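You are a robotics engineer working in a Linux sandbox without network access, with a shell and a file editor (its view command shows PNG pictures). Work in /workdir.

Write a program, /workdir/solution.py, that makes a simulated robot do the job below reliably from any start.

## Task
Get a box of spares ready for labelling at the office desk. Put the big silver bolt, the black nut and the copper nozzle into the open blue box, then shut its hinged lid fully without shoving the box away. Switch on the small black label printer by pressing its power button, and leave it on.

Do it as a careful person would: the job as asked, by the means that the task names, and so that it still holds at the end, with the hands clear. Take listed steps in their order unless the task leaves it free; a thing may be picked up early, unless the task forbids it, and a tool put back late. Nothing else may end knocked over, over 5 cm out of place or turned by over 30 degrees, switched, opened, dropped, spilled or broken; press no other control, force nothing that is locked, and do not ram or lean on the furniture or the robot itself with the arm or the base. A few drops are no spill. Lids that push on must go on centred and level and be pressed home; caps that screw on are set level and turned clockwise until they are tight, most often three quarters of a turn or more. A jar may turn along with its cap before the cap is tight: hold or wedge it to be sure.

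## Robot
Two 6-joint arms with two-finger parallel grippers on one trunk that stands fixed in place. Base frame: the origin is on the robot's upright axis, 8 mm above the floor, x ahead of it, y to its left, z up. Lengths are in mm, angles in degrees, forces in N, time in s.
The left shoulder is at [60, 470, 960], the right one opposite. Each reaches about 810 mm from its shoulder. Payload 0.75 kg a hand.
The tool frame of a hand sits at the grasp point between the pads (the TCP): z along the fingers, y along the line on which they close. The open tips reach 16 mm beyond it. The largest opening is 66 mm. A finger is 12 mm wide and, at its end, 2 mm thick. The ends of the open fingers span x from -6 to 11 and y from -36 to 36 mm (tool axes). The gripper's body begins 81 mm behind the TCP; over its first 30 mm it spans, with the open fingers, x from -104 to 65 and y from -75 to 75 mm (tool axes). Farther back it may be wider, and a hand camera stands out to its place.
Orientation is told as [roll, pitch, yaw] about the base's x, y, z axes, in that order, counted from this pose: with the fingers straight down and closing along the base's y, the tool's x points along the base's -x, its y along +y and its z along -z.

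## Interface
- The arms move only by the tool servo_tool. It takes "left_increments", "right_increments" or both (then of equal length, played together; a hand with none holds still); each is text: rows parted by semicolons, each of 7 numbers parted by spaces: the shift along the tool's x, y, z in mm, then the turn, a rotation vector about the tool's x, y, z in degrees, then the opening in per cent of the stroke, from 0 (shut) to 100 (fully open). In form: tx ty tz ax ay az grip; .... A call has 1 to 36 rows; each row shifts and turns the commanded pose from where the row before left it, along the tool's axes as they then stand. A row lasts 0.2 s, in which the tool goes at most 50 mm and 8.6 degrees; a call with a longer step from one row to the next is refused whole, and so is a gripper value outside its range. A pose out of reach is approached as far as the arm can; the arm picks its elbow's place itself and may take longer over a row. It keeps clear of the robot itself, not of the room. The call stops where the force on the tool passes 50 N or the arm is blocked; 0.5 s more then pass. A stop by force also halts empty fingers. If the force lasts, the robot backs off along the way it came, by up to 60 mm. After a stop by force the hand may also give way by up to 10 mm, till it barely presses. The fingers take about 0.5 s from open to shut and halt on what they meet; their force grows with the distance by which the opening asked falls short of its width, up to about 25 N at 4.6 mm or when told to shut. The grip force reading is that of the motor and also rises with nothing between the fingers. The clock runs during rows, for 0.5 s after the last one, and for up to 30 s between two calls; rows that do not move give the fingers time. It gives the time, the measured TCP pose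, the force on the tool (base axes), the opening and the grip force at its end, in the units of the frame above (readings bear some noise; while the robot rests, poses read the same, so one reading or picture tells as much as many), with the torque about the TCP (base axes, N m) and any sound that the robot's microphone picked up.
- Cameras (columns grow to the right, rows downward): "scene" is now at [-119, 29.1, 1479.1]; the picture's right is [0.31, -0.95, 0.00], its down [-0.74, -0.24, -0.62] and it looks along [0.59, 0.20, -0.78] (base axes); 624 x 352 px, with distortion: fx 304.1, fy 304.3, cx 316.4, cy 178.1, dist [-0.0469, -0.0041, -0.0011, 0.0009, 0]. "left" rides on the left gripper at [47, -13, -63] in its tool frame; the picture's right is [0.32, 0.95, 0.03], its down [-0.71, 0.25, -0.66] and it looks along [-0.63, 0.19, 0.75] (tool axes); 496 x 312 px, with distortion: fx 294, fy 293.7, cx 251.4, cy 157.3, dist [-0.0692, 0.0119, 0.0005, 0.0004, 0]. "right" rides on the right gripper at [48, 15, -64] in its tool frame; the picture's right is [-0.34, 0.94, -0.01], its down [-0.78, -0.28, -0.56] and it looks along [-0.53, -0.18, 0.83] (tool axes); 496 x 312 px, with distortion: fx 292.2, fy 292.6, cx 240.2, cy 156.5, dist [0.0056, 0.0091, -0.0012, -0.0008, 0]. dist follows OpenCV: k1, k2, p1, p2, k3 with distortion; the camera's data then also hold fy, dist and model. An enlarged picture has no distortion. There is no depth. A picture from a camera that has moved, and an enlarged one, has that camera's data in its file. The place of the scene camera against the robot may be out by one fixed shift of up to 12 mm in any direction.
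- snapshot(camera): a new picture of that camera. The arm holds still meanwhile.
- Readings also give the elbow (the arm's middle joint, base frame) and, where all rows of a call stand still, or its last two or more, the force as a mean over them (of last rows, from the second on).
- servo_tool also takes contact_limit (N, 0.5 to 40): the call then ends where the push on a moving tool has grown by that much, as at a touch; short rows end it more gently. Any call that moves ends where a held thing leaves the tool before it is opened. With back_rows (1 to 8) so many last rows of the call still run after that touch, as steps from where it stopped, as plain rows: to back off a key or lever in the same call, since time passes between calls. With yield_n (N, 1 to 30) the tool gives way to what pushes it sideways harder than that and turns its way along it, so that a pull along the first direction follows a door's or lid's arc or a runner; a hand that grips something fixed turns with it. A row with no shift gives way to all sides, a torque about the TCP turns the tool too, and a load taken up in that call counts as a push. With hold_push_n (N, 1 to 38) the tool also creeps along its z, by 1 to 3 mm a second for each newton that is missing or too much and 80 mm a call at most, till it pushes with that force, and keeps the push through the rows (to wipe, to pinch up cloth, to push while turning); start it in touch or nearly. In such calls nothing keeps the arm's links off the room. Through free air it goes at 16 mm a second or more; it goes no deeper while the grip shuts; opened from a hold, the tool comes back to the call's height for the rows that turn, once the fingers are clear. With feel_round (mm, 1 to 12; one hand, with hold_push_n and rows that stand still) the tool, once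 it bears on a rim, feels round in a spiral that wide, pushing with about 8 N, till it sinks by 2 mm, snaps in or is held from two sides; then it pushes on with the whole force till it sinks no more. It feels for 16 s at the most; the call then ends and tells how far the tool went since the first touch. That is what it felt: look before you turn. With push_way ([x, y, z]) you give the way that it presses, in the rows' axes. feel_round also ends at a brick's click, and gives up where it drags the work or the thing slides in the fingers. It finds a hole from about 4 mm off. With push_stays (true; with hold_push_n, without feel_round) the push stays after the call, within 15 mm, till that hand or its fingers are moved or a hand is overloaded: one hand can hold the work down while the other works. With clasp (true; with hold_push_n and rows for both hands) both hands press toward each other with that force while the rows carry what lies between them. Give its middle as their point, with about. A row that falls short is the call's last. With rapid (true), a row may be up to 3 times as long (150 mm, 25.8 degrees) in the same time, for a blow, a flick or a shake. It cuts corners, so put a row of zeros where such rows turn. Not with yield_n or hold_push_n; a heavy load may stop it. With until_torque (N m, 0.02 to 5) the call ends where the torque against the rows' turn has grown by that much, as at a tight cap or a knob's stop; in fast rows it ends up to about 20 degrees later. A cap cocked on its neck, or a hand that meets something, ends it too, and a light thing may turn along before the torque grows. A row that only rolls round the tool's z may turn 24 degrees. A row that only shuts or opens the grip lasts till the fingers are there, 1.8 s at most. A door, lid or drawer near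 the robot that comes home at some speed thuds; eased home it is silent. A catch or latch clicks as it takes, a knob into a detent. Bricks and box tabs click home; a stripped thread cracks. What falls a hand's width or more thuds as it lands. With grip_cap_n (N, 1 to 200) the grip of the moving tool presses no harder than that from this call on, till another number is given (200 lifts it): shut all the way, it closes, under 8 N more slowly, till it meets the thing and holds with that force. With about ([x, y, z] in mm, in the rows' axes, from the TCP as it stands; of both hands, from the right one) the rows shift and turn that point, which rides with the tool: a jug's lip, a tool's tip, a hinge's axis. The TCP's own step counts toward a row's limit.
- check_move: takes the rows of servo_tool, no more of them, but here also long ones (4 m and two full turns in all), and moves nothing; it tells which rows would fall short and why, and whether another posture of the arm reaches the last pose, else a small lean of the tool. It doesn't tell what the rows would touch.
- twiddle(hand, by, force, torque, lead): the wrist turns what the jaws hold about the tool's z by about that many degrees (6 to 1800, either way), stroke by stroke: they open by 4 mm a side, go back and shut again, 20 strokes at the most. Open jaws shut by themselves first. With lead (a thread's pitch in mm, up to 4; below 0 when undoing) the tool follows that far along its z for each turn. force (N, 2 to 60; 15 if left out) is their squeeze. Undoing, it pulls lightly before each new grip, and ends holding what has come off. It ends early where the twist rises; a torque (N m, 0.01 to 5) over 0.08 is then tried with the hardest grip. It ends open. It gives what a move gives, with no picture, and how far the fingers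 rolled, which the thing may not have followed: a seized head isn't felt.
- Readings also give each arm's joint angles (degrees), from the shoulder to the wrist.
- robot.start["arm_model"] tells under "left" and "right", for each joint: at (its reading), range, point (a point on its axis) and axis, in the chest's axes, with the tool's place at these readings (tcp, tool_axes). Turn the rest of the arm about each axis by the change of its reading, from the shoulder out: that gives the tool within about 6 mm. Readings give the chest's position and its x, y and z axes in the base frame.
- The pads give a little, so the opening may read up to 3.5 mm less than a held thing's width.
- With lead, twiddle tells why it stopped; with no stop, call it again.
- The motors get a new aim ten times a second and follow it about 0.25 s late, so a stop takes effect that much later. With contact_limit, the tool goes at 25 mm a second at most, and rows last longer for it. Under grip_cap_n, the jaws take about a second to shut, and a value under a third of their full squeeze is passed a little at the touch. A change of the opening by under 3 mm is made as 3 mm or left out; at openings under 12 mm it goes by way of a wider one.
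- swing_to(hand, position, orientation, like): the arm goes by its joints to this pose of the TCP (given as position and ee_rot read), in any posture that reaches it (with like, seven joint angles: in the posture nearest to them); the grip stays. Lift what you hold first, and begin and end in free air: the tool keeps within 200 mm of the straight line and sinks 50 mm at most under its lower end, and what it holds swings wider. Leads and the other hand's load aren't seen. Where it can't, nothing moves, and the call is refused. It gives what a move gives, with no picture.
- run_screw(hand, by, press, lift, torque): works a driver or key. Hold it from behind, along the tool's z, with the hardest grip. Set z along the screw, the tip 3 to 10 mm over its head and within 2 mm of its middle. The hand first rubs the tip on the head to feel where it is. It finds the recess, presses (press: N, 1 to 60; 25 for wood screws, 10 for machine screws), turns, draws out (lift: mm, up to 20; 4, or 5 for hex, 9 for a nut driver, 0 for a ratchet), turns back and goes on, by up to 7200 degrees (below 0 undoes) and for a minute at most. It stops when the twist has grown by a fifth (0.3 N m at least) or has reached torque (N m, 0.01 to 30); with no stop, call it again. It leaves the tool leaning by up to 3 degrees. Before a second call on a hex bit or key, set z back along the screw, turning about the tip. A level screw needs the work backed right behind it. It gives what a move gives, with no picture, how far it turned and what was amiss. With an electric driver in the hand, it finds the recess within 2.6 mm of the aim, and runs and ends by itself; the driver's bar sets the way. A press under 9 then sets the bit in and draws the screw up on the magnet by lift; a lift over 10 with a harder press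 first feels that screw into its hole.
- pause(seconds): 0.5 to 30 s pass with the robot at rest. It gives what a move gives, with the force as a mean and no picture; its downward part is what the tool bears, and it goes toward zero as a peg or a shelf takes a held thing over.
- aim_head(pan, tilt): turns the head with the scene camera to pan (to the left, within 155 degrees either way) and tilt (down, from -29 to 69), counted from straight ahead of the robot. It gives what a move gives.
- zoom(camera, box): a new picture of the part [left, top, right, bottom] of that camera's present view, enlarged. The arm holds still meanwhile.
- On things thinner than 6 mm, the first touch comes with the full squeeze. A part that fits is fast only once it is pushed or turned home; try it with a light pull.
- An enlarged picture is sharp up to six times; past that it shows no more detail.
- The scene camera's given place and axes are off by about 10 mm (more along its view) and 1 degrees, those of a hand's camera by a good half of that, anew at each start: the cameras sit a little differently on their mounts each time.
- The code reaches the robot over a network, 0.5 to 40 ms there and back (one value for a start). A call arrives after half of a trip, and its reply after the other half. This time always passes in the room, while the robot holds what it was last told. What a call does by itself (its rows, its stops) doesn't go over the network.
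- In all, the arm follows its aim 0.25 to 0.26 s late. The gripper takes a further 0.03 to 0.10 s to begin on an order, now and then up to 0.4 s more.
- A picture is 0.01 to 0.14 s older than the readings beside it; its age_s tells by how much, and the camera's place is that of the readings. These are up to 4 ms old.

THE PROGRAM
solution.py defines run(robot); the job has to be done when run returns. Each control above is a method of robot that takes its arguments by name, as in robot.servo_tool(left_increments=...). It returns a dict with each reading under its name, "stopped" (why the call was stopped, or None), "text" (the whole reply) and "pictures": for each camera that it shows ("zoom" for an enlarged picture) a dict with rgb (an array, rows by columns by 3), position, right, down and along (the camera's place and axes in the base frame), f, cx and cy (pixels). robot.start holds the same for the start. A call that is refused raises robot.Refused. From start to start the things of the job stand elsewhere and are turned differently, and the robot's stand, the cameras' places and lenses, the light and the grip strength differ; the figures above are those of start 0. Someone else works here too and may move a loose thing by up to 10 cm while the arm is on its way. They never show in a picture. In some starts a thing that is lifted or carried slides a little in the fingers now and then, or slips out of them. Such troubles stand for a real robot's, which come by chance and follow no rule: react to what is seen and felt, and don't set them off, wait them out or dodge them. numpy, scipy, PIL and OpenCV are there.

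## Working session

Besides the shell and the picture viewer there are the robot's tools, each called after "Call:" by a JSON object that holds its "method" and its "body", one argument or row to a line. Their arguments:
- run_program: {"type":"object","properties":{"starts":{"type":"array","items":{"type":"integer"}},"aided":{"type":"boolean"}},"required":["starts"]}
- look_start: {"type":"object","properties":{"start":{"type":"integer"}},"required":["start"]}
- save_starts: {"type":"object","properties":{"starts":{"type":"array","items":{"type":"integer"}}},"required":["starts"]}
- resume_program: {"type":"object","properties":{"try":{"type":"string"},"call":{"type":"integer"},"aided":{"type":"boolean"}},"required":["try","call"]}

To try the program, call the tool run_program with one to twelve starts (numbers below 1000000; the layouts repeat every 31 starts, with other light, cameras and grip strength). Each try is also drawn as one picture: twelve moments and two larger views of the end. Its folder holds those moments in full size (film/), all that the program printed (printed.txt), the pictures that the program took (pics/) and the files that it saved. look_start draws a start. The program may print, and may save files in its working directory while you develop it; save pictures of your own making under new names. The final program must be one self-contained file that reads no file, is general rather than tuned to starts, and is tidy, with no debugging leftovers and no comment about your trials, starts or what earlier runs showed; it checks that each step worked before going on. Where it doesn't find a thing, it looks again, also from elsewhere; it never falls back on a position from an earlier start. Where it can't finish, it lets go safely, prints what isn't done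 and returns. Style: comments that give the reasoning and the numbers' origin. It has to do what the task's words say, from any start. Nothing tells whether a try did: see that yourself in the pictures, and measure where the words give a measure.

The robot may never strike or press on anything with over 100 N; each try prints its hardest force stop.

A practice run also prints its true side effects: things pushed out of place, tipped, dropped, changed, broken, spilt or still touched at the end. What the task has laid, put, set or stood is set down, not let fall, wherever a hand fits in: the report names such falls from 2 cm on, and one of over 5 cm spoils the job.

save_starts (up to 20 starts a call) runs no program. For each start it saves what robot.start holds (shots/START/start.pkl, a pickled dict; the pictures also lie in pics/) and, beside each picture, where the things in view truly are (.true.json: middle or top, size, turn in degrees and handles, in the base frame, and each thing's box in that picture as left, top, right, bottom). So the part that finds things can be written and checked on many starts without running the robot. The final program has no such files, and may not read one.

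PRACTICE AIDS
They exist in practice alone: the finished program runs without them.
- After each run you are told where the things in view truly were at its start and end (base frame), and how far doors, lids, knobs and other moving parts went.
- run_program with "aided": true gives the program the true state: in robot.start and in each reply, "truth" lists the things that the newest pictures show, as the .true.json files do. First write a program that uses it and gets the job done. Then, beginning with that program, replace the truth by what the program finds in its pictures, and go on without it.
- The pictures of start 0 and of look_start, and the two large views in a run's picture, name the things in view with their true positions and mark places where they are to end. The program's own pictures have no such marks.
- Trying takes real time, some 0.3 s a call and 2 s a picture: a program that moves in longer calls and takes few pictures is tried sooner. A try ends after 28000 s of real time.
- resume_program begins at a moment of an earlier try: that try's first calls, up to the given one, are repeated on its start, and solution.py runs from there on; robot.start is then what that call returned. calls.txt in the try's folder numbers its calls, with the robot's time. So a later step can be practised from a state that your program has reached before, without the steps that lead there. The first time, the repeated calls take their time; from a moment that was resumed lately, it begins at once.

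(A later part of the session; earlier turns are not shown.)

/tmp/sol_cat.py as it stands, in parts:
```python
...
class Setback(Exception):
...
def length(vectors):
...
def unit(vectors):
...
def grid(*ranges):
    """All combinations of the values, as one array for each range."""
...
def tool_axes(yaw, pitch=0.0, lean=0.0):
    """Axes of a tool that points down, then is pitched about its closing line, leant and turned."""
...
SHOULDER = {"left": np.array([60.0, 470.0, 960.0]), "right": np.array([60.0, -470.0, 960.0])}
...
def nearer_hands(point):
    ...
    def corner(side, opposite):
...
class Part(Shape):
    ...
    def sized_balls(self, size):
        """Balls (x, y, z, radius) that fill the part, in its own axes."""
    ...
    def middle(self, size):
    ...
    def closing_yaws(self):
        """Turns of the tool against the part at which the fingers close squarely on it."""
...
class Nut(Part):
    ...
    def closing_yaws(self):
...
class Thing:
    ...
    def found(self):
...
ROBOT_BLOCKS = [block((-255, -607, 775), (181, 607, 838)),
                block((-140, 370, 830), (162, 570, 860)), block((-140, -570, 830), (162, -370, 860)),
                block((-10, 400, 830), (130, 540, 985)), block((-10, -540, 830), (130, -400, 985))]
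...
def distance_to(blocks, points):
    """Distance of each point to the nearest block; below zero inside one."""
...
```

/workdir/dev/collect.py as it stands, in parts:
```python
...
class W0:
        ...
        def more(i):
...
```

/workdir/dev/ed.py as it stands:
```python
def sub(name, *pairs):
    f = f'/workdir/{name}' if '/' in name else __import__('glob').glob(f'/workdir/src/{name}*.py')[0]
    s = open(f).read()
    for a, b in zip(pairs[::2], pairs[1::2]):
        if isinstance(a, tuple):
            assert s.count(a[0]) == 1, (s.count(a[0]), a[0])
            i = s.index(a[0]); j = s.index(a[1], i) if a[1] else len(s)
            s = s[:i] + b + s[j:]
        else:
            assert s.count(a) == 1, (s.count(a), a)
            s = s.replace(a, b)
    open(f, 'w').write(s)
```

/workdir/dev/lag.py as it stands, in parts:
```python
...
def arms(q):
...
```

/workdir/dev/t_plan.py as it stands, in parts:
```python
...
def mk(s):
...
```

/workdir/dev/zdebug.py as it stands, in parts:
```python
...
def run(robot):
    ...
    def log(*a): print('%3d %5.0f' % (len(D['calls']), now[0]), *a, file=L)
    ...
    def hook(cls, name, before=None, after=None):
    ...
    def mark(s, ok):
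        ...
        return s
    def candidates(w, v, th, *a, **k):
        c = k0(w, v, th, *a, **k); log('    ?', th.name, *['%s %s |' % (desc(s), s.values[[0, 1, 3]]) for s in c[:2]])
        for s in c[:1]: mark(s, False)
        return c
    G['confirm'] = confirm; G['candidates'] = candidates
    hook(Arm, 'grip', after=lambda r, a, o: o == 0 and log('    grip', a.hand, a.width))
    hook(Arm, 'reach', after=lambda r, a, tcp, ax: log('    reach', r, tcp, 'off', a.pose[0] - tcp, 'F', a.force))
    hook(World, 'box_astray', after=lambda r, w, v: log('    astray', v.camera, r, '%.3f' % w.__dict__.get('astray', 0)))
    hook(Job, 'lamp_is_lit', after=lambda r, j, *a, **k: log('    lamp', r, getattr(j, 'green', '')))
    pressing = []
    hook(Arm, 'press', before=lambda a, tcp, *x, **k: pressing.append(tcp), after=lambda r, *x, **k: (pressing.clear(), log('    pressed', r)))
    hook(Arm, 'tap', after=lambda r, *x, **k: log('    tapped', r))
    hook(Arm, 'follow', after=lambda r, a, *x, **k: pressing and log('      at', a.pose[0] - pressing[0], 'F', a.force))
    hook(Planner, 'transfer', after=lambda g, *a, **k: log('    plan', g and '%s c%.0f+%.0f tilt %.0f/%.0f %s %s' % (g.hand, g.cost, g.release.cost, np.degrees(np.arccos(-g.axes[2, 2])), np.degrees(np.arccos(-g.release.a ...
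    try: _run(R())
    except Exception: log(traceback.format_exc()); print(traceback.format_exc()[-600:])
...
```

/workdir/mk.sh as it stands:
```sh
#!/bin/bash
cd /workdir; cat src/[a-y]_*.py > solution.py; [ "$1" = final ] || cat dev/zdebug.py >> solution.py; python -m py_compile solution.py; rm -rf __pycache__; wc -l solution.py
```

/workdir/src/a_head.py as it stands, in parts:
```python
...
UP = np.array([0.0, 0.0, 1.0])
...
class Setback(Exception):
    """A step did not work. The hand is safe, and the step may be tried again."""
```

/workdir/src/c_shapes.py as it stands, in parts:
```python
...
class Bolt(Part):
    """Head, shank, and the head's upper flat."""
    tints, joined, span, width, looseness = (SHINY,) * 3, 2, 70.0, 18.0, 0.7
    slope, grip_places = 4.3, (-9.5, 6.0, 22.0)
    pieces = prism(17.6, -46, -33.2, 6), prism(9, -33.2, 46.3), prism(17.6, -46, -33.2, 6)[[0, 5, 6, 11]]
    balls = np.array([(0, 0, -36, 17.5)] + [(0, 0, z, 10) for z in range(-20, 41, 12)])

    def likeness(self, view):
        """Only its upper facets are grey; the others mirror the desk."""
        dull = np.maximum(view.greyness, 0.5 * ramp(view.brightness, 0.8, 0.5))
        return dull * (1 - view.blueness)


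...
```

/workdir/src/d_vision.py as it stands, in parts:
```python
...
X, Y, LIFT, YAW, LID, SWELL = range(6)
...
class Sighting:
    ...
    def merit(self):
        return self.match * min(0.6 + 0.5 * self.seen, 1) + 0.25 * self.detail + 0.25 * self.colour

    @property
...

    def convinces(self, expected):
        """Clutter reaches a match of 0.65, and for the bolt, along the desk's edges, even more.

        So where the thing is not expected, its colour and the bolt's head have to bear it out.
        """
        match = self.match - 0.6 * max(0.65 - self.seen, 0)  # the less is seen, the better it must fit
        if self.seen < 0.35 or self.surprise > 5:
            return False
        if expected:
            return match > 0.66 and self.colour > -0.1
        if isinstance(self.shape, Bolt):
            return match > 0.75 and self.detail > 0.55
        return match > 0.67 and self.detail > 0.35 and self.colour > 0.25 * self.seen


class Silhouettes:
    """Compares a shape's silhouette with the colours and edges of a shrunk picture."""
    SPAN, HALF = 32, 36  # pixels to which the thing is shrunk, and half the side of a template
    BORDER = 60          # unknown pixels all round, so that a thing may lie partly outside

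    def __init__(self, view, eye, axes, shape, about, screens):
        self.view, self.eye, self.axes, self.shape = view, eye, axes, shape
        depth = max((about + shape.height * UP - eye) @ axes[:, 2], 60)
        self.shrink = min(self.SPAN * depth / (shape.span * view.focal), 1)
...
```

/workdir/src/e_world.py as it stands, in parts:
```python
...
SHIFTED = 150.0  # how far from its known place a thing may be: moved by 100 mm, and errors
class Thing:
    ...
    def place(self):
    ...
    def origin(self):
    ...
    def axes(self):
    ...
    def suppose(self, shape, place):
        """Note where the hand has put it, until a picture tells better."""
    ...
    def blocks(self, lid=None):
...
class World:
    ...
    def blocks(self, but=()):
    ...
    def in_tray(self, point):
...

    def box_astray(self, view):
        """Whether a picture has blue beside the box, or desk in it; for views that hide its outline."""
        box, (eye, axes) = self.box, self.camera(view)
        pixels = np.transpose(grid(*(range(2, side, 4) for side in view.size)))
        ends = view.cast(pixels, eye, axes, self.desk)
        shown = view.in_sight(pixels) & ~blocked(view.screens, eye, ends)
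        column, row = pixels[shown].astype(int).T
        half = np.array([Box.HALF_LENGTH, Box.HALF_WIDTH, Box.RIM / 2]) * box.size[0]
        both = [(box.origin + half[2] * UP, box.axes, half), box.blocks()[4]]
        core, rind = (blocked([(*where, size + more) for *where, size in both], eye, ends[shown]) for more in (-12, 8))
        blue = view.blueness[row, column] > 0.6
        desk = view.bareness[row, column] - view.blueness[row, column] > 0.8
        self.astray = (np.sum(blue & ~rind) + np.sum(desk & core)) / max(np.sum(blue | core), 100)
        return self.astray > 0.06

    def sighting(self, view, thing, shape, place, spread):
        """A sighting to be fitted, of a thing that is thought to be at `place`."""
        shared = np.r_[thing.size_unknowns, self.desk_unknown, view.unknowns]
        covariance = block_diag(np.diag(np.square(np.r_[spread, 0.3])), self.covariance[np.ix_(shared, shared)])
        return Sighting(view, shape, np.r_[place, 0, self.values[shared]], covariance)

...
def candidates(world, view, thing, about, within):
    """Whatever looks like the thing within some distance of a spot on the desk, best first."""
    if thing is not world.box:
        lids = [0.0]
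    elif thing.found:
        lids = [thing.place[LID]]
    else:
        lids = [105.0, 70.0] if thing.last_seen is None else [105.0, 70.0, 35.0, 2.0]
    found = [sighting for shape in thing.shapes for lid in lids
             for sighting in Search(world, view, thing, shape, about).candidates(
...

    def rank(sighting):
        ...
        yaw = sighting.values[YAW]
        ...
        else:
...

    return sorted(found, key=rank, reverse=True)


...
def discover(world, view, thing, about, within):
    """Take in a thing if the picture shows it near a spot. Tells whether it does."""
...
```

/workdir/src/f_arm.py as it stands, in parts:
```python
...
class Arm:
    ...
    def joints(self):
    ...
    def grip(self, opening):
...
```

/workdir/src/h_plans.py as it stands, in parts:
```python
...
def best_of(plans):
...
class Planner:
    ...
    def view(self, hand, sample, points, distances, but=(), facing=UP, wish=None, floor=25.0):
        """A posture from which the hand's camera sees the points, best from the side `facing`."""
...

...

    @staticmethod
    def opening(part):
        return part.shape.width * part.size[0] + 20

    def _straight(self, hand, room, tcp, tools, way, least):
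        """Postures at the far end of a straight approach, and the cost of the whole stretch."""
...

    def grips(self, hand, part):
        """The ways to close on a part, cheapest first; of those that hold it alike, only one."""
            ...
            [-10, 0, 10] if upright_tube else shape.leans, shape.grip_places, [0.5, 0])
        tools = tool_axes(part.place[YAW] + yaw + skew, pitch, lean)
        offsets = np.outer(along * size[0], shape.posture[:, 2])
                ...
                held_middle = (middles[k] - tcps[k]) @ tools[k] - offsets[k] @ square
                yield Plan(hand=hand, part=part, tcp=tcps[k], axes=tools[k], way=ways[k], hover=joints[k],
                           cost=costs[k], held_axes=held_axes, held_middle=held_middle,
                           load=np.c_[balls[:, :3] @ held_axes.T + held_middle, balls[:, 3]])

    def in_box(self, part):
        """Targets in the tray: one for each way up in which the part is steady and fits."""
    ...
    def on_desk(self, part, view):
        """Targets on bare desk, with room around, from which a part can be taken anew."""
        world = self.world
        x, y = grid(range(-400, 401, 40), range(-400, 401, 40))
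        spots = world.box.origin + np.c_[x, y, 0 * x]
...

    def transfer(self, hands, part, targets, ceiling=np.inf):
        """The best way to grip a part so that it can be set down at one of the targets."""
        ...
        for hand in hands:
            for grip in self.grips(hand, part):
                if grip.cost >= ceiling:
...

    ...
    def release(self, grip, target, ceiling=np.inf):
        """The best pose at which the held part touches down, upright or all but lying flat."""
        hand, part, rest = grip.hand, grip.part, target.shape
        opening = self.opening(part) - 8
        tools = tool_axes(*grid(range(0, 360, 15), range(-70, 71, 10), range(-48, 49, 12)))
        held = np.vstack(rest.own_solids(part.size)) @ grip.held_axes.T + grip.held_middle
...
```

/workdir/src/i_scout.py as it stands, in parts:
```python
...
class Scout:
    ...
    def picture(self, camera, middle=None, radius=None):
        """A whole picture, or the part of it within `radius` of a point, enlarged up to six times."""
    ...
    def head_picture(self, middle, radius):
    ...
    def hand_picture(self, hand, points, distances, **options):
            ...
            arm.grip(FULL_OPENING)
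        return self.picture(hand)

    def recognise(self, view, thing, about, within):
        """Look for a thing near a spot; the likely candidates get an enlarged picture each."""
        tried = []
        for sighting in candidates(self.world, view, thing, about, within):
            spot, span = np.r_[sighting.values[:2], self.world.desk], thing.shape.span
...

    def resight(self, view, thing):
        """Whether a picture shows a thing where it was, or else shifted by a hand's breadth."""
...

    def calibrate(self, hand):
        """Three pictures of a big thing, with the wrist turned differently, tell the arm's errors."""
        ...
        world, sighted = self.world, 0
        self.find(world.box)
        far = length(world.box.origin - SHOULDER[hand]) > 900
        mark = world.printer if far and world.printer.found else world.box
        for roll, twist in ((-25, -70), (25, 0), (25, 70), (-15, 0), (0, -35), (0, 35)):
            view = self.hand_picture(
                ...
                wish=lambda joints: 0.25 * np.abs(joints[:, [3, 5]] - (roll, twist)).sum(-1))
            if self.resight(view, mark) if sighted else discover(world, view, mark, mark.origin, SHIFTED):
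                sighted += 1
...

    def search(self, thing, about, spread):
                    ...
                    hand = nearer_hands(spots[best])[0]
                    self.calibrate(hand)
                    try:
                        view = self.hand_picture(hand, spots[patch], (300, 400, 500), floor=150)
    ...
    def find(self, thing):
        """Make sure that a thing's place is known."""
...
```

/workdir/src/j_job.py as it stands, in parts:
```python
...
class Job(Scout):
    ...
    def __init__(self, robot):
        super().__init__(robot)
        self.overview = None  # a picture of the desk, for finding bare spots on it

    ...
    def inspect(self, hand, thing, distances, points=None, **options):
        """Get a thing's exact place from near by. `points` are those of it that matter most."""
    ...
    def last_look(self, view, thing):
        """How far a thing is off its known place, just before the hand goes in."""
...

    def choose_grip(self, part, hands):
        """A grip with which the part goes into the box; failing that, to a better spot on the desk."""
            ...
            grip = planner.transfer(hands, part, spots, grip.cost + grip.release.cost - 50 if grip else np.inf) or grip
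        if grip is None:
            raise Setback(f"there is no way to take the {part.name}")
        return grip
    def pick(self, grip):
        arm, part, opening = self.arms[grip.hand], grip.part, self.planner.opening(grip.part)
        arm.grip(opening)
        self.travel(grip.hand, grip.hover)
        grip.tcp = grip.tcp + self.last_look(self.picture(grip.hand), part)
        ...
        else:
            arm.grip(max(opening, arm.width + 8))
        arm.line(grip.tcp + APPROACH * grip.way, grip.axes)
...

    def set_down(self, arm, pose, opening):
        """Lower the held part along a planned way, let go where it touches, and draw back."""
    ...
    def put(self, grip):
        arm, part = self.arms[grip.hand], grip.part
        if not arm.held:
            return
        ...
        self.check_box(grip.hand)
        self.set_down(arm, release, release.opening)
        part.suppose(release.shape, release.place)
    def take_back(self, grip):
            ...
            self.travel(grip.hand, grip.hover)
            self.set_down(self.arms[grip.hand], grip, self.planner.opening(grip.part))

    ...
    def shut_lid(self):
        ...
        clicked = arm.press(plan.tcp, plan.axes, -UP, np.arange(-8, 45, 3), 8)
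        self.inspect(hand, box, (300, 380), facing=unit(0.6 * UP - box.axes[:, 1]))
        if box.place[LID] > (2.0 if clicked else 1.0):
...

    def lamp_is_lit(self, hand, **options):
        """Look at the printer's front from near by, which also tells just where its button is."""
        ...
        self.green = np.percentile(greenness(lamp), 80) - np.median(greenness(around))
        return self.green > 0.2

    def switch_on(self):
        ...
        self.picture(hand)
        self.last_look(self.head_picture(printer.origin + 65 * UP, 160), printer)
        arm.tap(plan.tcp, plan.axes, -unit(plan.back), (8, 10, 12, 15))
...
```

View /workdir/dev/m.png

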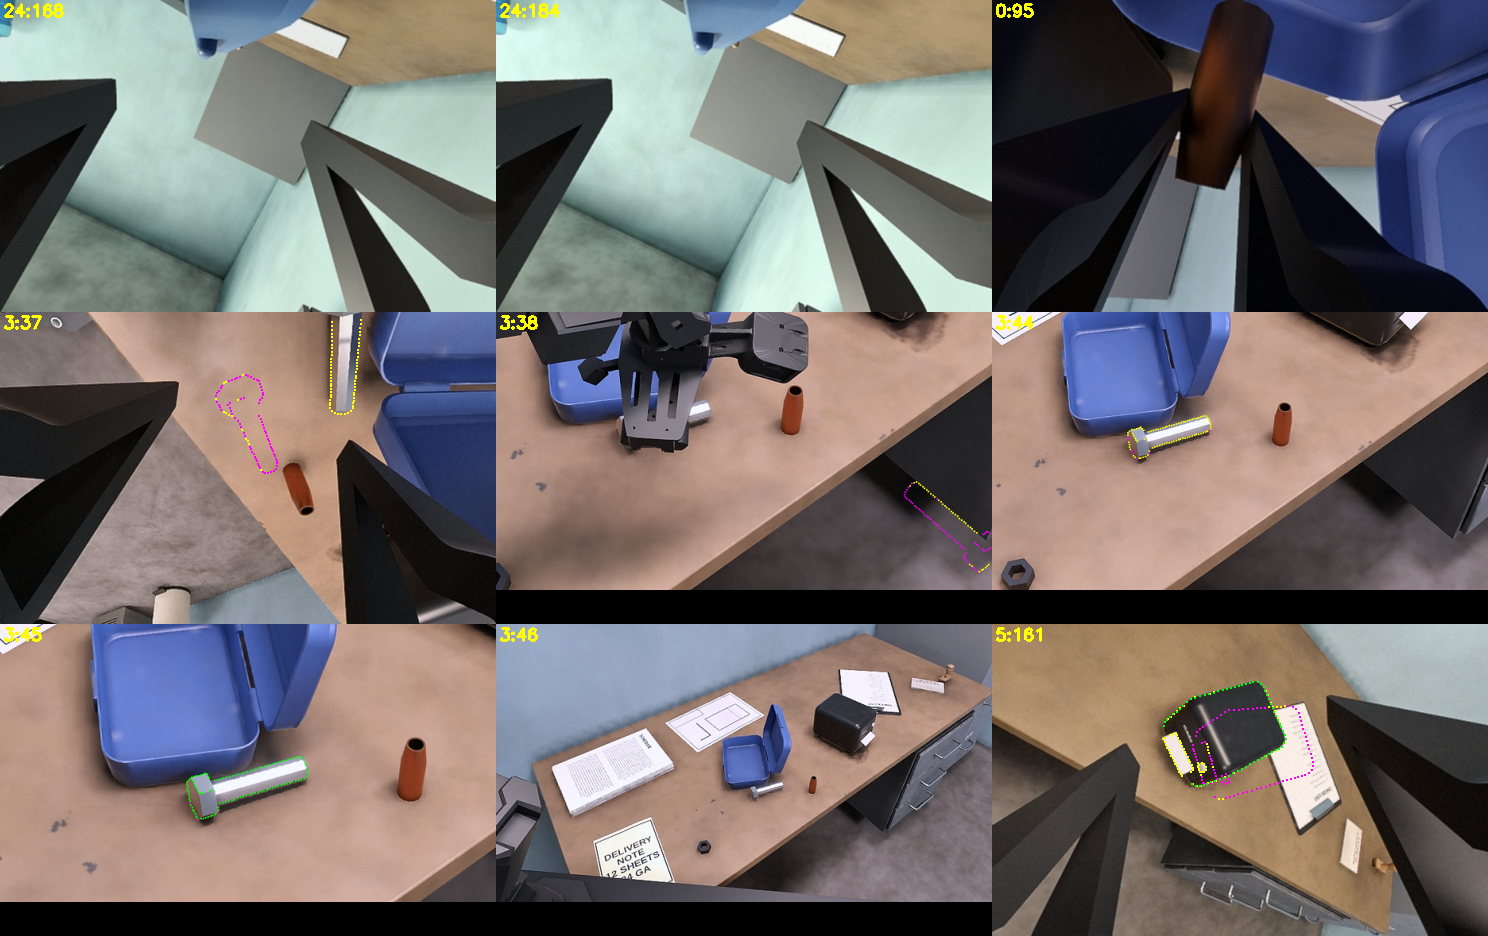

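```bash
cd /workdir && python dev/show.py 3 5:150..157 7:167..172; for n in box printer bolt nut nozzle; do echo $n; cat runs/021_*/log.txt | grep -E "\+ $n" | sed -E 's/.* v([0-9.]+) m([0-9.]+) w(-?[0-9.]+) d([0-9.]+) c(-?[0-9.]+) z([0-9.]+).*/\2 \3 v\1/' | sort | head -14 | tr '\n' ';'; echo; done
```

```text
box
0.69 0.50 v1.00;0.69 0.57 v0.88;0.71 0.69 v0.86;0.72 0.53 v0.85;0.72 0.64 v0.92;0.72 0.64 v0.94;0.73 0.60 v0.83;0.74 0.68 v1.00;0.74 0.70 v0.93;0.75 0.54 v0.86;0.77 0.71 v0.99;0.78 0.60 v1.00;0.79 0.65 v0.72;0.79 0.72 v0.94;
printer
0.73 0.51 v0.64;0.75 0.49 v0.56;0.75 0.67 v0.93;0.77 0.66 v0.90;0.77 0.71 v0.84;0.83 0.72 v0.62;0.83 0.80 v1.00;0.84 0.79 v1.00;0.84 0.81 v1.00;0.85 0.76 v0.82;0.86 0.73 v1.00;0.86 0.77 v0.97;0.88 0.78 v1.00;0.91 0.82 v1.00;
bolt
0.67 0.45 v0.87;0.70 0.63 v1.00;0.70 0.67 v1.00;0.71 0.67 v1.00;0.74 0.54 v1.00;0.74 0.57 v1.00;0.76 0.52 v1.00;0.77 0.64 v1.00;0.78 0.63 v1.00;0.79 0.73 v1.00;0.80 0.53 v1.00;0.80 0.72 v1.00;0.81 0.74 v1.00;0.81 0.77 v1.00;
nut
0.72 0.62 v1.00;0.76 0.62 v1.00;0.78 0.71 v1.00;0.79 0.66 v1.00;0.83 0.77 v1.00;0.85 0.73 v1.00;0.85 0.77 v1.00;0.86 0.77 v0.90;0.87 0.78 v1.00;0.87 0.79 v1.00;0.88 0.78 v1.00;0.88 0.80 v0.82;0.89 0.79 v1.00;0.89 0.80 v1.00;
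nozzle
0.66 0.58 v1.00;0.69 0.61 v1.00;0.71 0.65 v1.00;0.73 0.61 v0.55;0.74 0.71 v1.00;0.79 0.69 v1.00;0.82 0.72 v1.00;0.82 0.74 v1.00;0.83 0.53 v1.00;0.83 0.71 v1.00;0.83 0.78 v1.00;0.84 0.58 v1.00;0.84 0.72 v1.00;0.84 0.75 v1.00;
```

View /workdir/dev/m.png

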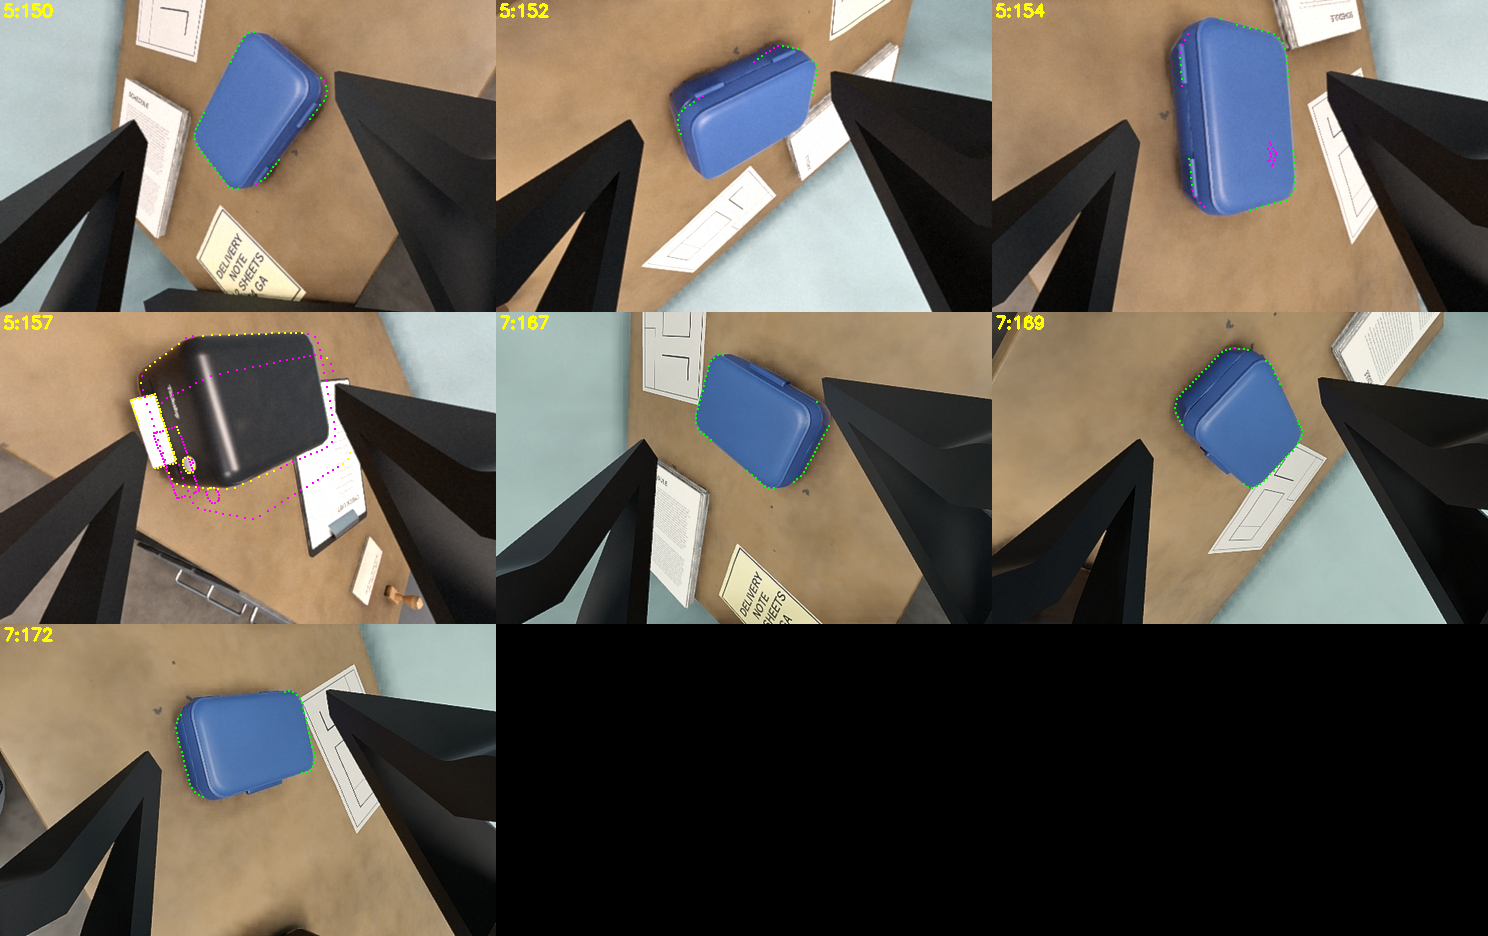

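```bash
cd /workdir && grep -E "\+ (box|printer) .* m0\.[67]" runs/021_*/log.txt | sed -E 's/runs.021_start//; s/.log.txt: */:/; s/ +/ /g' | cut -c1-130; grep -hE "\? bolt" runs/021_*/log.txt | sed -E 's/ +/ /g' | cut -c1-150 | grep -vE "^ ?[0-9]+ [0-9]+ \? bolt . v.... m0.9. w0.[89]" | head -20;  python dev/show.py 4 $(grep -E "\+ (box|printer) .* m0\.(6|7[0-6])" runs/021_*/log.txt | sed -E 's/runs.021_start//; s/.log.txt: */:/; s/ .*//' | grep -v "5:15[24]")
```

```text
0:26 54 + box L v0.94 m0.79 w0.72 d0.40 c0.75 z0.4 [585 164 735 331] lid 105.8/105.6 s1.046 tied err [ 0.3 2.5 -7.2]
0:53 96 + box L v0.88 m0.69 w0.57 d0.40 c0.58 z0.3 [587 165 738 331] lid 104.9/105.1 s1.046 tied err [ 2.3 2.6 -4. ]
0:198 304 + box L v0.92 m0.72 w0.64 d0.40 c0.82 z1.4 [587 165 740 332] lid -0.3/0.7 s1.041 tied err [ 1.8 3.5 -2. ]
1:156 237 + box L v0.72 m0.79 w0.65 d0.40 c0.77 z2.0 [488 213 742 137] lid 1.2/3.1 s0.975 tied err [-1.7 -5.5 -0.2]
1:188 264 + box L v0.85 m0.72 w0.53 d0.40 c0.83 z2.0 [490 213 742 137] lid 0.3/1.3 s0.975 tied err [-3.2 -2.9 -0.1]
1:215 287 + box L v0.86 m0.75 w0.54 d0.40 c0.83 z1.5 [491 214 742 137] lid 0.4/0.8 s0.975 tied err [-3.3 -2.3 0.2]
1:234 326 + printer R v0.93 m0.75 w0.67 d0.94 c0.79 z0.5 [671 -76 743 310] s0.999 tied err [2.4 2.9 0.6]
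2:30 53 + printer L v0.64 m0.73 w0.51 d0.86 c0.52 z1.1 [637 -7 752 242] s1.002 tied err [-2.9 -3.8 -0.6]
24:26 41 + box R v0.93 m0.74 w0.70 d0.40 c0.74 z0.7 [590 53 750 296] lid 104.7/105.3 s1.028 tied err [-0.7 0.3 2.2]
24:35 55 + printer R v0.56 m0.75 w0.49 d0.92 c0.55 z1.6 [ 792 -202 751 274] s0.995 tied err [-4. -6. 3.]
24:65 111 + box L v0.94 m0.72 w0.64 d0.40 c0.53 z2.5 [588 46 754 297] lid 103.5/104.3 s1.026 tied err [-2.6 -6.8 6.1]
24:67 117 + box L v0.83 m0.73 w0.60 d0.40 c0.71 z0.8 [587 47 754 297] lid 104.7/104.7 s1.028 tied err [-4.1 -5.6 6.5]
24:217 380 + printer S v0.90 m0.77 w0.66 d0.97 c0.51 z0.8 [ 790 -202 752 274] s0.997 tied err [-5.5 -5.9 4.2]
3:105 183 + box R v0.99 m0.77 w0.71 d0.40 c0.75 z0.2 [592 159 754 195] lid 104.9/105.0 s0.946 tied err [-4.9 2.9 -0.6]
5:24 48 + box L v1.00 m0.78 w0.60 d0.40 c0.88 z0.7 [459 224 758 122] lid 105.1/105.0 s0.955 tied err [-3.3 -5. 1.8]
5:152 265 + box R v1.00 m0.69 w0.50 d0.40 c0.81 z0.5 [446 233 758 496] lid -13.9/-13.9 s0.958 new err [-16.3 2.3 1.7]
5:154 269 + box R v1.00 m0.74 w0.68 d0.40 c0.86 z3.5 [432 236 758 485] lid -26.1/-26.0 s0.957 new err [-30.4 5.4 1.9]
6:12 18 + box S v0.86 m0.71 w0.69 d0.40 c0.89 z1.3 [452 292 758 332] lid 110.2/110.2 s1.034 new err [ -1.1 -21.3 5.8]
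7:12 19 + box S v1.00 m0.79 w0.72 d0.40 c0.89 z2.3 [531 251 743 37] lid 104.8/104.8 s0.961 new err [19.7 -6.6 -7.2]
7:174 253 + printer R v0.84 m0.77 w0.71 d0.96 c0.70 z0.6 [673 -52 755 299] s0.996 tied err [-1.7 4.9 5.5]
167 262 ? bolt L v1.00 m0.66 w0.61 d0.78 c0.36 z1.2 [555.9 198.5 301.4] | L v1.00 m0.66 w0.62 d0.78 c0.36 z1.2 [555.9 198.5 301.4] |
 13 15 ? bolt S v1.00 m0.88 w0.78 d0.40 c0.58 z1.3 [362.5 56.2 54.3] | S v1.00 m0.78 w0.51 d0.40 c0.40 z0.3 [386.7 455.7 315.8] |
 15 18 ? bolt S v1.00 m0.86 w0.81 d0.40 c0.48 z0.5 [264.5 175.4 257.5] | S v1.00 m0.86 w0.81 d0.40 c0.48 z0.5 [264.5 175.4 257.5] |
 17 18 ? bolt S v1.00 m0.75 w0.70 d0.40 c0.40 z1.2 [ 518.7 -126.4 47.1] | S v1.00 m0.52 w0.38 d0.40 c0.23 z2.2 [ 518.7 -122.7 223. ] |
 13 17 ? bolt S v1.00 m0.81 w0.74 d0.40 c0.58 z3.3 [454.9 -18.1 116.5] | S v1.00 m0.76 w0.33 d0.40 c0.32 z0.8 [540.5 403.2 307.2] |
 32 58 ? bolt L v0.38 m0.90 w0.70 d0.40 c0.24 z1.8 [501.1 82.7 118.9] | L v0.33 m0.89 w0.19 d0.40 c0.18 z0.8 [495.8 90.4 478.8] |
 38 63 ? bolt S v0.85 m0.36 w0.17 d0.40 c0.10 z0.6 [ 399.1 -196.8 219.9] | S v0.93 m0.27 w0.05 d0.00 c0.31 z0.4 [ 542. -225.1 492.5] |
 44 79 ? bolt S v1.00 m0.84 w0.72 d0.40 c0.59 z0.5 [498.5 84.9 119.2] | S v1.00 m0.84 w0.72 d0.40 c0.59 z0.4 [498.5 84.9 479.2] |
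 15 20 ? bolt S v1.00 m0.75 w0.68 d0.40 c0.52 z2.7 [448.8 -19.5 311.6] | S v1.00 m0.76 w0.45 d0.40 c0.33 z1.2 [470.4 431.5 314.2] |
 15 18 ? bolt S v0.76 m0.87 w0.20 d0.40 c0.25 z0.2 [416.8 500.6 314.7] | S v1.00 m0.74 w0.69 d0.40 c0.65 z1.6 [375.6 167.5 14.6] |
 16 18 ? bolt S v0.72 m0.87 w0.32 d0.40 c0.34 z0.6 [342.5 564.6 143.5] | S v0.62 m0.92 w0.13 d0.40 c0.24 z0.1 [419.6 497.8 314.9] |
 17 18 ? bolt S v1.00 m0.86 w0.83 d0.90 c0.54 z1.1 [367.4 165.4 374.6] | S v1.00 m0.85 w0.82 d0.90 c0.54 z1.1 [367.4 165.4 14.6] |
 54 86 ? bolt L v1.00 m0.53 w0.49 d0.40 c0.37 z1.2 [467.7 341.2 328.7] | L v1.00 m0.54 w0.50 d0.40 c0.33 z0.7 [472.2 346.9 320.8] |
 15 19 ? bolt S v1.00 m0.83 w0.70 d0.40 c0.53 z0.8 [280.6 151.8 59.4] | S v1.00 m0.75 w0.38 d0.40 c0.37 z1.0 [406.7 476.3 314.1] |
```

View /workdir/dev/m.png

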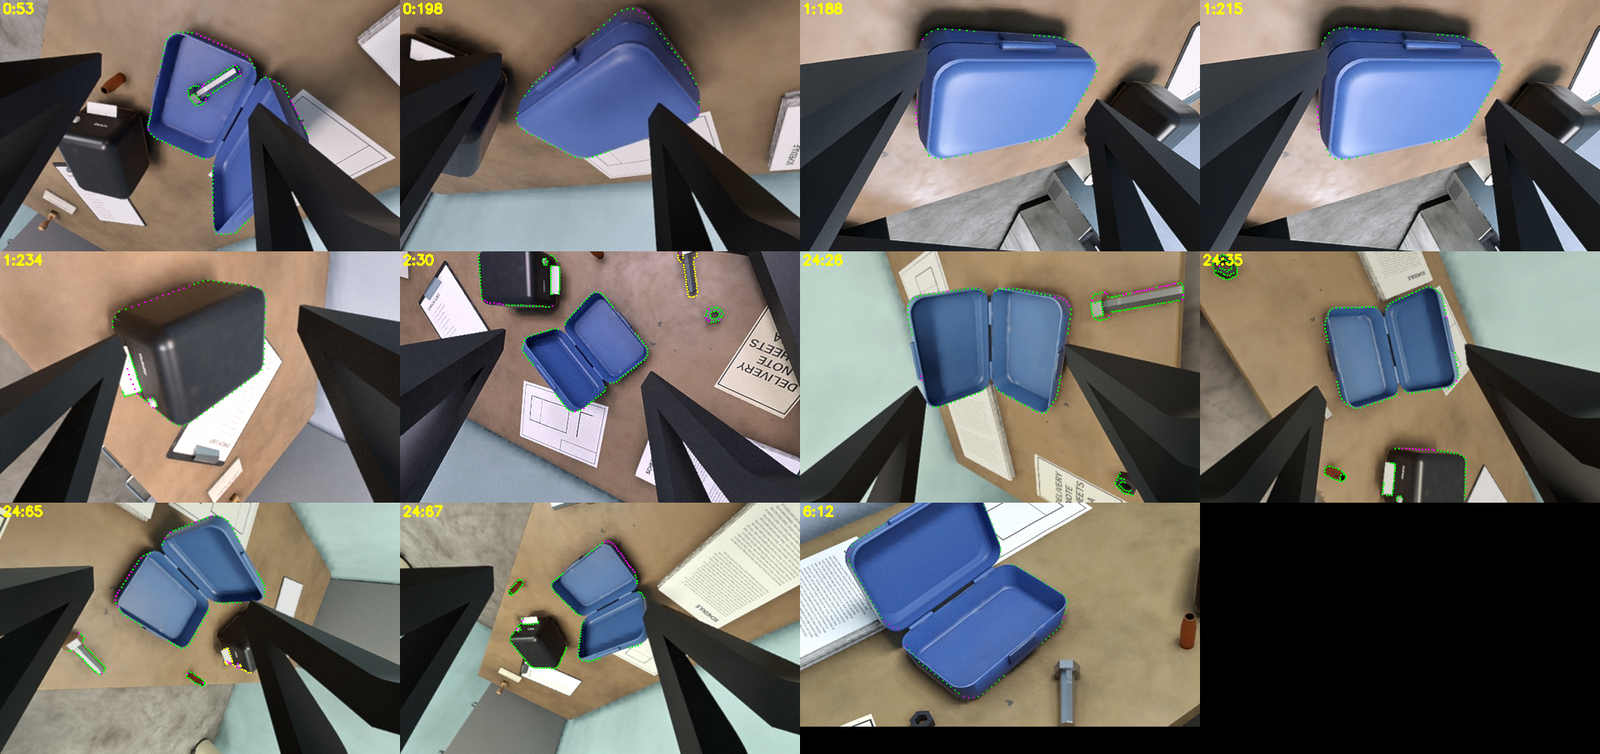

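```bash
cd /workdir/dev && python - <<'EOF'
from ed import sub
sub('d_',
"        return self.match * min(0.6 + 0.5 * self.seen, 1) + 0.25 * self.detail + 0.25 * self.colour\n",
"""        match = (0.75 * self.match + 0.25 * self.worst) * min(0.6 + 0.5 * self.seen, 1)
        return match + 0.25 * self.detail + 0.25 * self.colour + 0.03 * min(self.values[LID] + 2, 0)
""",
("    def convinces(self","class Silhouettes"),'''    def convinces(self, expected):
        """Clutter reaches a match of 0.65, and along the desk's or a sheet's edges even more.

        So where the thing is not expected, its colour and its ends have to bear it out. In the
        tray there is no clutter, but a shiny part mirrors the blue and its outline is faint.
        """
        match = self.match - 0.6 * max(0.65 - self.seen, 0)  # the less is seen, the better it must fit
        if self.seen < 0.35 or self.surprise > 5 or self.values[LID] < -5:
            return False
        if self.guess[LIFT] > 0:
            return match > (0.5 if expected else 0.6) and self.worst > 0.45 and self.colour > -0.1
        if expected:
            return match > 0.62 and self.colour > -0.1
        if isinstance(self.shape, Bolt):
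            return match > 0.72 and self.worst > 0.6 and self.detail > 0.35
        return match > 0.65 and self.worst > 0.4 and self.detail > 0.35 and self.colour > 0.25 * self.seen


''')
sub('e_',
"    return sorted(found, key=rank, reverse=True)\n","""    found.sort(key=rank, reverse=True)
    return [one for k, one in enumerate(found)
            if all(length((one.values - better.values)[:2]) > one.shape.span / 2 for better in found[:k])]
""",
"    def box_astray(self, view):\n        \"\"\"Whether a picture has blue beside the box, or desk in it; for views that hide its outline.\"\"\"",
"    def box_misfit(self, view):\n        \"\"\"The share of blue beside the box and of desk in it; for views that hide its outline.\"\"\"",
("        self.astray = (","    def sighting("),"""        return (np.sum(blue & ~rind) + np.sum(desk & core)) / max(np.sum(blue | core), 0.08 * len(pixels))

""")
sub('i_',
("        tried = []\n","    def resight"),'''        likely = [one for one in candidates(self.world, view, thing, about, within)
                  if one.match > 0.45 and one.worst > 0.4 - 0.5 * one.colour and one.colour > -0.05]
        for sighting in likely[:2]:
            spot, span = np.r_[sighting.values[:2], self.world.desk], thing.shape.span
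            closer = self.picture(view.camera, spot + thing.shape.height * UP, 35 + 0.65 * span)
            if discover(self.world, closer, thing, spot, span):
                return True
        return False

''',
"    def calibrate(self, hand):","    def calibrate(self, hand, mark):",
("        self.find(world.box)\n        far =","        for roll, twist"),"        self.find(mark)\n",
"            if self.resight(view, mark) if sighted else discover(world, view, mark, mark.origin, SHIFTED):","            if discover(world, view, mark, mark.origin, SHIFTED):",
"                    self.calibrate(hand)\n","""                    marks = [mark for mark in (world.box, world.printer) if mark.found]
                    self.calibrate(hand, min(marks, key=lambda mark: length(mark.origin - SHOULDER[hand])))
""")
sub('j_',
"        self.calibrate(hand)\n","        self.calibrate(hand, thing if thing is self.world.printer else self.world.box)\n",
"        self.overview = None ","        self.misfit_limit = 0.08\n        self.overview = None ",
("        world = self.world\n        if world.box_astray","    def choose_grip"),'''        box, before = self.world.box, self.world.box.origin
        misfit = max(map(self.world.box_misfit, (self.picture(hand), self.head_picture(before, 200))))
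        if misfit > self.misfit_limit:
            self.inspect(hand, box, (280, 360))
            if length(box.origin - before) < 6:
                self.misfit_limit = 1.5 * misfit  # it was the light, then
            raise Setback("the box seemed out of place")

''',
("        self.inspect(hand, box, (300, 380), facing=unit(0.6","    def lamp_is_lit"),'''        box.suppose(box.shape, np.r_[box.place[:LID], 0.0])
        self.inspect(hand, box, (300, 380), facing=unit(0.6 * UP - box.axes[:, 1]))
        # On its latch the lid rests at 2.5 to 3 degrees; a picture tells the angle to about 1.
        if box.place[LID] > (3.5 if clicked else 1.5):
            raise Setback("the lid is not latched")

''',
"        return self.green > 0.2","        return self.green > 0.1",
"        self.picture(hand)\n        self.last_look(self.head","        self.last_look(self.head")
sub('dev/zdebug.py',"hook(World, 'box_astray', after=lambda r, w, v: log('    astray', v.camera, r, '%.3f' % w.__dict__.get('astray', 0)))","hook(World, 'box_misfit', after=lambda r, w, v: log('    misfit', v.camera, '%.3f' % r))")
EOF
cat > t_moved.py <<'EOF'
from t_plan import *
class FakeView:
    bareness=np.ones((10,10),np.float32); unknowns=[0]
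    def pose(s,e): return None,None
    def project(s,p,*a): return np.zeros(p.shape[:-1]+(2,)),None
def setup(s,k,seed):
    w,P=mk(s); part=w.parts[k]; rng=np.random.default_rng(seed*100+s)
    if k==0 and not hasattr(Bolt,'x'): pass
    p0=part.place.copy()
    for _ in range(200):
        a=rng.uniform(0,6.28); d=rng.uniform(50,100); part.suppose(part.shape,p0+[d*np.cos(a),d*np.sin(a),0,0,0])
        b=part.shape.sized_balls(part.size); c=(b[:,:3]@part.shape.posture.T+part.shape.middle(part.size))@part.axes.T+part.origin
        gap=(distance_to(w.blocks(but=[part])+ROBOT_BLOCKS,c)-b[:,3]).min()
        if 2<gap<40 and not w.in_tray(part.origin): return w,P,part,gap
    return None
def job(a):
    s,k,seed=a; r=setup(*a)
    if r is None: return a,None,0,0
    w,P,part,gap=r; t0=time.process_time()
    hands=nearer_hands(w.box.origin)
    g=P.transfer(hands,part,P.in_box(part)); kind='box'
    if g is None or g.cost+g.release.cost>70:
        g2=P.transfer(hands,part,P.on_desk(part,FakeView()),g.cost+g.release.cost-50 if g else np.inf)
        if g2: g,kind=g2,'desk'
    if hasattr(P,'nudge') and (g is None or g.cost>NUDGE):
        n=best_of(P.nudge(h,part,FakeView()) for h in hands)
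        if n: return a,'nudge',n.cost,gap,time.process_time()-t0
    return a,kind if g else 'NONE',g.cost if g else 0,gap,time.process_time()-t0
NUDGE=90
if __name__=='__main__':
    with Pool(2) as p: R=p.map(job,[(s,k,seed) for k in map(int,sys.argv[1]) for s in range(31) for seed in range(int(sys.argv[2]))],1)
    for k in map(int,sys.argv[1]):
        print(k,' '.join('%d.%d:%s%.0f/g%.0f'%(r[0][0],r[0][2],r[1] if r[1]!='box' else '',r[2],r[3]) for r in R if r[0][1]==k and r[1]),'maxt %.0f'%max(r[4] for r in R if r[1]))
EOF
time python t_moved.py 012 1
```

```text
0 0.0:6/g32 1.0:6/g30 2.0:1/g14 3.0:76/g11 4.0:8/g17 5.0:40/g22 6.0:1/g27 7.0:12/g17 8.0:1/g10 9.0:8/g35 10.0:3/g36 11.0:3/g38 12.0:5/g26 13.0:9/g36 14.0:2/g39 15.0:2/g29 16.0:67/g9 17.0:2/g32 18.0:12/g37 19.0:9/g14 20.0:7/g27 21.0:3/g15 22.0:3/g20 23.0:8/g12 24.0:26/g26 25.0:60/g8 26.0:33/g3 27.0:2/g6 28.0:18/g6 29.0:3/g13 30.0:1/g4 maxt 4
1 0.0:5/g20 1.0:4/g36 2.0:49/g8 3.0:7/g36 4.0:5/g20 5.0:7/g30 6.0:11/g32 7.0:37/g11 9.0:8/g31 10.0:70/g36 11.0:4/g32 12.0:19/g8 13.0:9/g14 14.0:7/g32 15.0:25/g32 16.0:11/g23 17.0:48/g13 18.0:81/g2 19.0:4/g37 20.0:4/g23 21.0:8/g25 22.0:6/g5 23.0:4/g40 24.0:5/g36 25.0:30/g10 26.0:13/g36 27.0:5/g37 28.0:5/g32 29.0:4/g16 30.0:6/g26 maxt 4
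2 0.0:14/g21 1.0:95/g37 2.0:2/g23 3.0:9/g18 4.0:6/g35 5.0:8/g35 6.0:4/g39 7.0:1/g36 8.0:15/g3 9.0:7/g24 10.0:9/g10 11.0:NONE0/g7 12.0:1/g34 13.0:desk4/g24 14.0:3/g38 15.0:1/g32 16.0:60/g22 17.0:33/g3 18.0:2/g30 19.0:1/g7 20.0:17/g19 21.0:3/g12 22.0:3/g37 23.0:4/g26 24.0:9/g21 25.0:9/g18 26.0:3/g23 27.0:1/g39 28.0:desk18/g38 29.0:desk49/g11 30.0:13/g19 maxt 4
real	0m21.934s
user	0m41.452s
sys	0m0.836s
```

```bash
cd /workdir/dev && sed -i 's/for r in R if r\[0\]\[1\]==k and r\[1\]),/for r in R if r[0][1]==k and r[1] and (r[1]!="box" or r[2]>65)),sum(r[0][1]==k and bool(r[1]) for r in R),/' t_moved.py && time python t_moved.py 012 8
```

```text
0 3.0:76/g11 3.1:84/g6 3.4:desk75/g15 3.5:desk49/g10 5.4:desk93/g6 8.2:84/g5 9.5:113/g6 16.0:67/g9 16.1:98/g3 16.3:107/g8 16.6:92/g5 18.7:66/g18 24.1:desk9/g6 24.2:desk10/g9 24.3:desk12/g12 24.4:desk2/g37 24.5:desk1/g38 24.6:desk6/g18 24.7:desk14/g27 25.6:82/g2 248 maxt 5
1 2.7:NONE0/g7 5.1:88/g22 5.2:66/g9 5.5:NONE0/g6 5.6:NONE0/g19 9.2:NONE0/g10 9.3:NONE0/g7 9.4:NONE0/g6 10.0:70/g36 10.4:NONE0/g36 10.5:NONE0/g25 14.2:NONE0/g10 14.6:NONE0/g10 15.3:NONE0/g12 15.5:NONE0/g20 15.7:79/g22 18.0:81/g2 18.2:NONE0/g20 18.3:NONE0/g10 18.5:NONE0/g2 18.6:NONE0/g2 18.7:NONE0/g2 26.1:100/g23 26.3:NONE0/g9 26.5:90/g24 26.7:NONE0/g12 247 maxt 5
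2 1.0:95/g37 1.1:desk43/g24 1.2:NONE0/g21 1.4:desk22/g39 1.5:79/g23 1.7:desk28/g24 3.3:desk17/g9 3.6:desk13/g14 4.7:NONE0/g6 5.2:desk98/g3 5.7:desk74/g5 11.0:NONE0/g7 13.0:desk4/g24 13.4:desk12/g32 13.6:desk7/g26 16.5:desk15/g13 21.1:desk52/g31 21.2:NONE0/g22 21.4:desk25/g28 21.6:desk104/g23 28.0:desk18/g38 29.0:desk49/g11 29.2:desk13/g26 29.7:desk8/g28 248 maxt 5
real	3m0.922s
user	5m54.935s
sys	0m3.027s
```

```bash
cd /workdir/dev && python - <<'EOF'
from ed import sub
sub('h_',
("    @staticmethod\n    def opening(part)","    def _straight"),"",
("    def grips(self, hand, part):","        tools = tool_axes(part.place[YAW]"),'''    def grips(self, hand, part, makeshift):
        """The ways to close on a part, cheapest first; of those that hold it alike, only one.

        Makeshift grips have less play and lean further; they serve to get it out of a corner.
        """
        shape, size = part.shape, part.size
        opening = shape.width * size[0] + (11 if makeshift else 20)
        upright_tube = shape.period == 1
        leans = range(-48, 49, 12) if makeshift else (-10, 0, 10) if upright_tube else shape.leans
        # Fingers that close a little askew turn the part till it lies square between them.
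        yaw, skew, pitch, lean, along, climb = grid(
            shape.closing_yaws(), [0] if upright_tube else [-16, 0, 16], range(-80, 81, 10),
            leans, shape.grip_places[:None if makeshift else 3], [0.5, 0])
''',
"hover=joints[k],\n                           cost=costs[k],","hover=joints[k],\n                           opening=opening, cost=costs[k],",
"    def transfer(self, hands, part, targets, ceiling=np.inf):","    def transfer(self, hands, part, targets, ceiling=np.inf, makeshift=False):",
"self.grips(hand, part):","self.grips(hand, part, makeshift):",
"        opening = self.opening(part) - 8\n","        opening = part.shape.width * part.size[0] + 12\n")
sub('c_',"(-9.5, 6.0, 22.0)","(-9.5, 6.0, 22.0, 38.0, -22.0)")
sub('j_',
"        arm, part, opening = self.arms[grip.hand], grip.part, self.planner.opening(grip.part)\n        arm.grip(opening)","        arm, part = self.arms[grip.hand], grip.part\n        arm.grip(grip.opening)",
"max(opening, arm.width + 8)","max(grip.opening, arm.width + 8)",
"def set_down(self, arm, pose, opening):","def set_down(self, arm, pose):",
"            arm.grip(opening)\n","            arm.grip(pose.opening)\n",
"self.set_down(arm, release, release.opening)","self.set_down(arm, release)",
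"grip, self.planner.opening(grip.part))","grip)",
"        if grip is None:\n            raise Setback(f\"there is no way to take","""            grip = grip or planner.transfer(hands, part, spots, makeshift=True)
        if grip is None:
            raise Setback(f\"there is no way to take""")
sub('dev/t_moved.py',("    if hasattr(P,'nudge')","    return a,kind"),"""    if g is None: g=P.transfer(hands,part,P.on_desk(part,FakeView()),makeshift=True); kind='MAKE'
""",
"    w,P=mk(s); part=w.parts[k]; rng","    w,P=mk(s); part=w.parts[k]\n    if (s,k,seed)==(3,0,0): part.suppose(part.shape,[500,79,0,119,0]); return w,P,part,0\n    rng")
EOF
cat > /tmp/q.py <<'EOF'
import sys; sys.path.insert(0,'/workdir/dev')
from t_moved import *
L=[(3,0,0)]+[(int(x.split('.')[0]),1,int(x.split('.')[1])) for x in '2.7 5.5 5.6 9.2 9.3 9.4 10.4 10.5 14.2 14.6 15.3 15.5 18.2 18.3 18.5 18.6 18.7 26.3 26.7'.split()]+[(1,2,2),(4,2,7),(11,2,0),(21,2,2)]
def j(a):
    w,P,part,gap=setup(*a); r=job(a); return a,r[1],round(r[2]),round(r[4]),((part.origin-w.box.origin)@w.box.axes)[:2].round(),part.origin[:2].round()
with Pool(2) as p:
    for r in p.map(j,L,1): print(*r)
EOF
python /tmp/q.py
```

```text
(3, 0, 0) MAKE 82 0 [113.  51.] [500.  79.]
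(2, 1, 7) NONE 0 0 [-101. -304.] [183. 234.]
(5, 1, 5) MAKE 124 0 [-127.   55.] [483.  92.]
(5, 1, 6) MAKE 125 0 [-60. 106.] [404. 122.]
(9, 1, 2) NONE 0 0 [-81.  96.] [428. 127.]
(9, 1, 3) MAKE 110 0 [-35. 106.] [382. 137.]
(9, 1, 4) MAKE 115 0 [-134.  112.] [469.  90.]
(10, 1, 4) MAKE 86 0 [-112.  145.] [588. -85.]
(10, 1, 5) MAKE 84 0 [-111.  126.] [576. -99.]
(14, 1, 2) MAKE 95 0 [-276.  272.] [185. 250.]
(14, 1, 6) NONE 0 0 [-302.  240.] [184. 209.]
(15, 1, 3) NONE 0 0 [ 41. 101.] [117. 855.]
(15, 1, 5) MAKE 93 0 [ 21. 112.] [136. 842.]
(18, 1, 2) MAKE 101 0 [-73. 114.] [339. 252.]
(18, 1, 3) MAKE 116 0 [-83. 104.] [345. 239.]
(18, 1, 5) NONE 0 0 [-90. 279.] [178. 293.]
(18, 1, 6) NONE 0 0 [-135.  260.] [181. 244.]
(18, 1, 7) NONE 0 0 [-135.  275.] [167. 249.]
(26, 1, 3) MAKE 84 0 [ 91. 100.] [376. 265.]
(26, 1, 7) MAKE 98 0 [ 85. 103.] [382. 262.]
(1, 2, 2) MAKE 86 0 [-136.   63.] [547.  78.]
(4, 2, 7) MAKE 59 1 [266. 161.] [ 199. -493.]
(11, 2, 0) MAKE 63 0 [ 46. -93.] [620.  85.]
(21, 2, 2) NONE 0 0 [ 55. 134.] [534. 119.]
```

```bash
cd /workdir && bash mk.sh && cat > dev/ev.sh <<'EOF'
#!/bin/bash
# brief events of a run number
for d in /workdir/runs/$1_*; do echo -n "== ${d##*start}: "; grep -E "lamp|EVENT|pressed False|tapped False|SETB|misfit .* 0\.(0[5-9]|[1-9])|lid -?[0-9]\.|REFUSED|Error|search" $d/log.txt | sed -E 's/ +/ /g; s/^ ?([0-9]+) [0-9]+/\1/; s/\+ box . v[01]\.[0-9]+ m.*\] lid/lid/; s/ s[01]\.[0-9]+ .*//; s/EVENT servo_tool (None )?//; s/SETBACK in/!/; s/(lamp \w+ -?0\...)[0-9]*/\1/' | cut -c1-120 | tr '\n' ';'; echo; done
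EOF
chmod +x dev/ev.sh
```

```text
2140 solution.py
```

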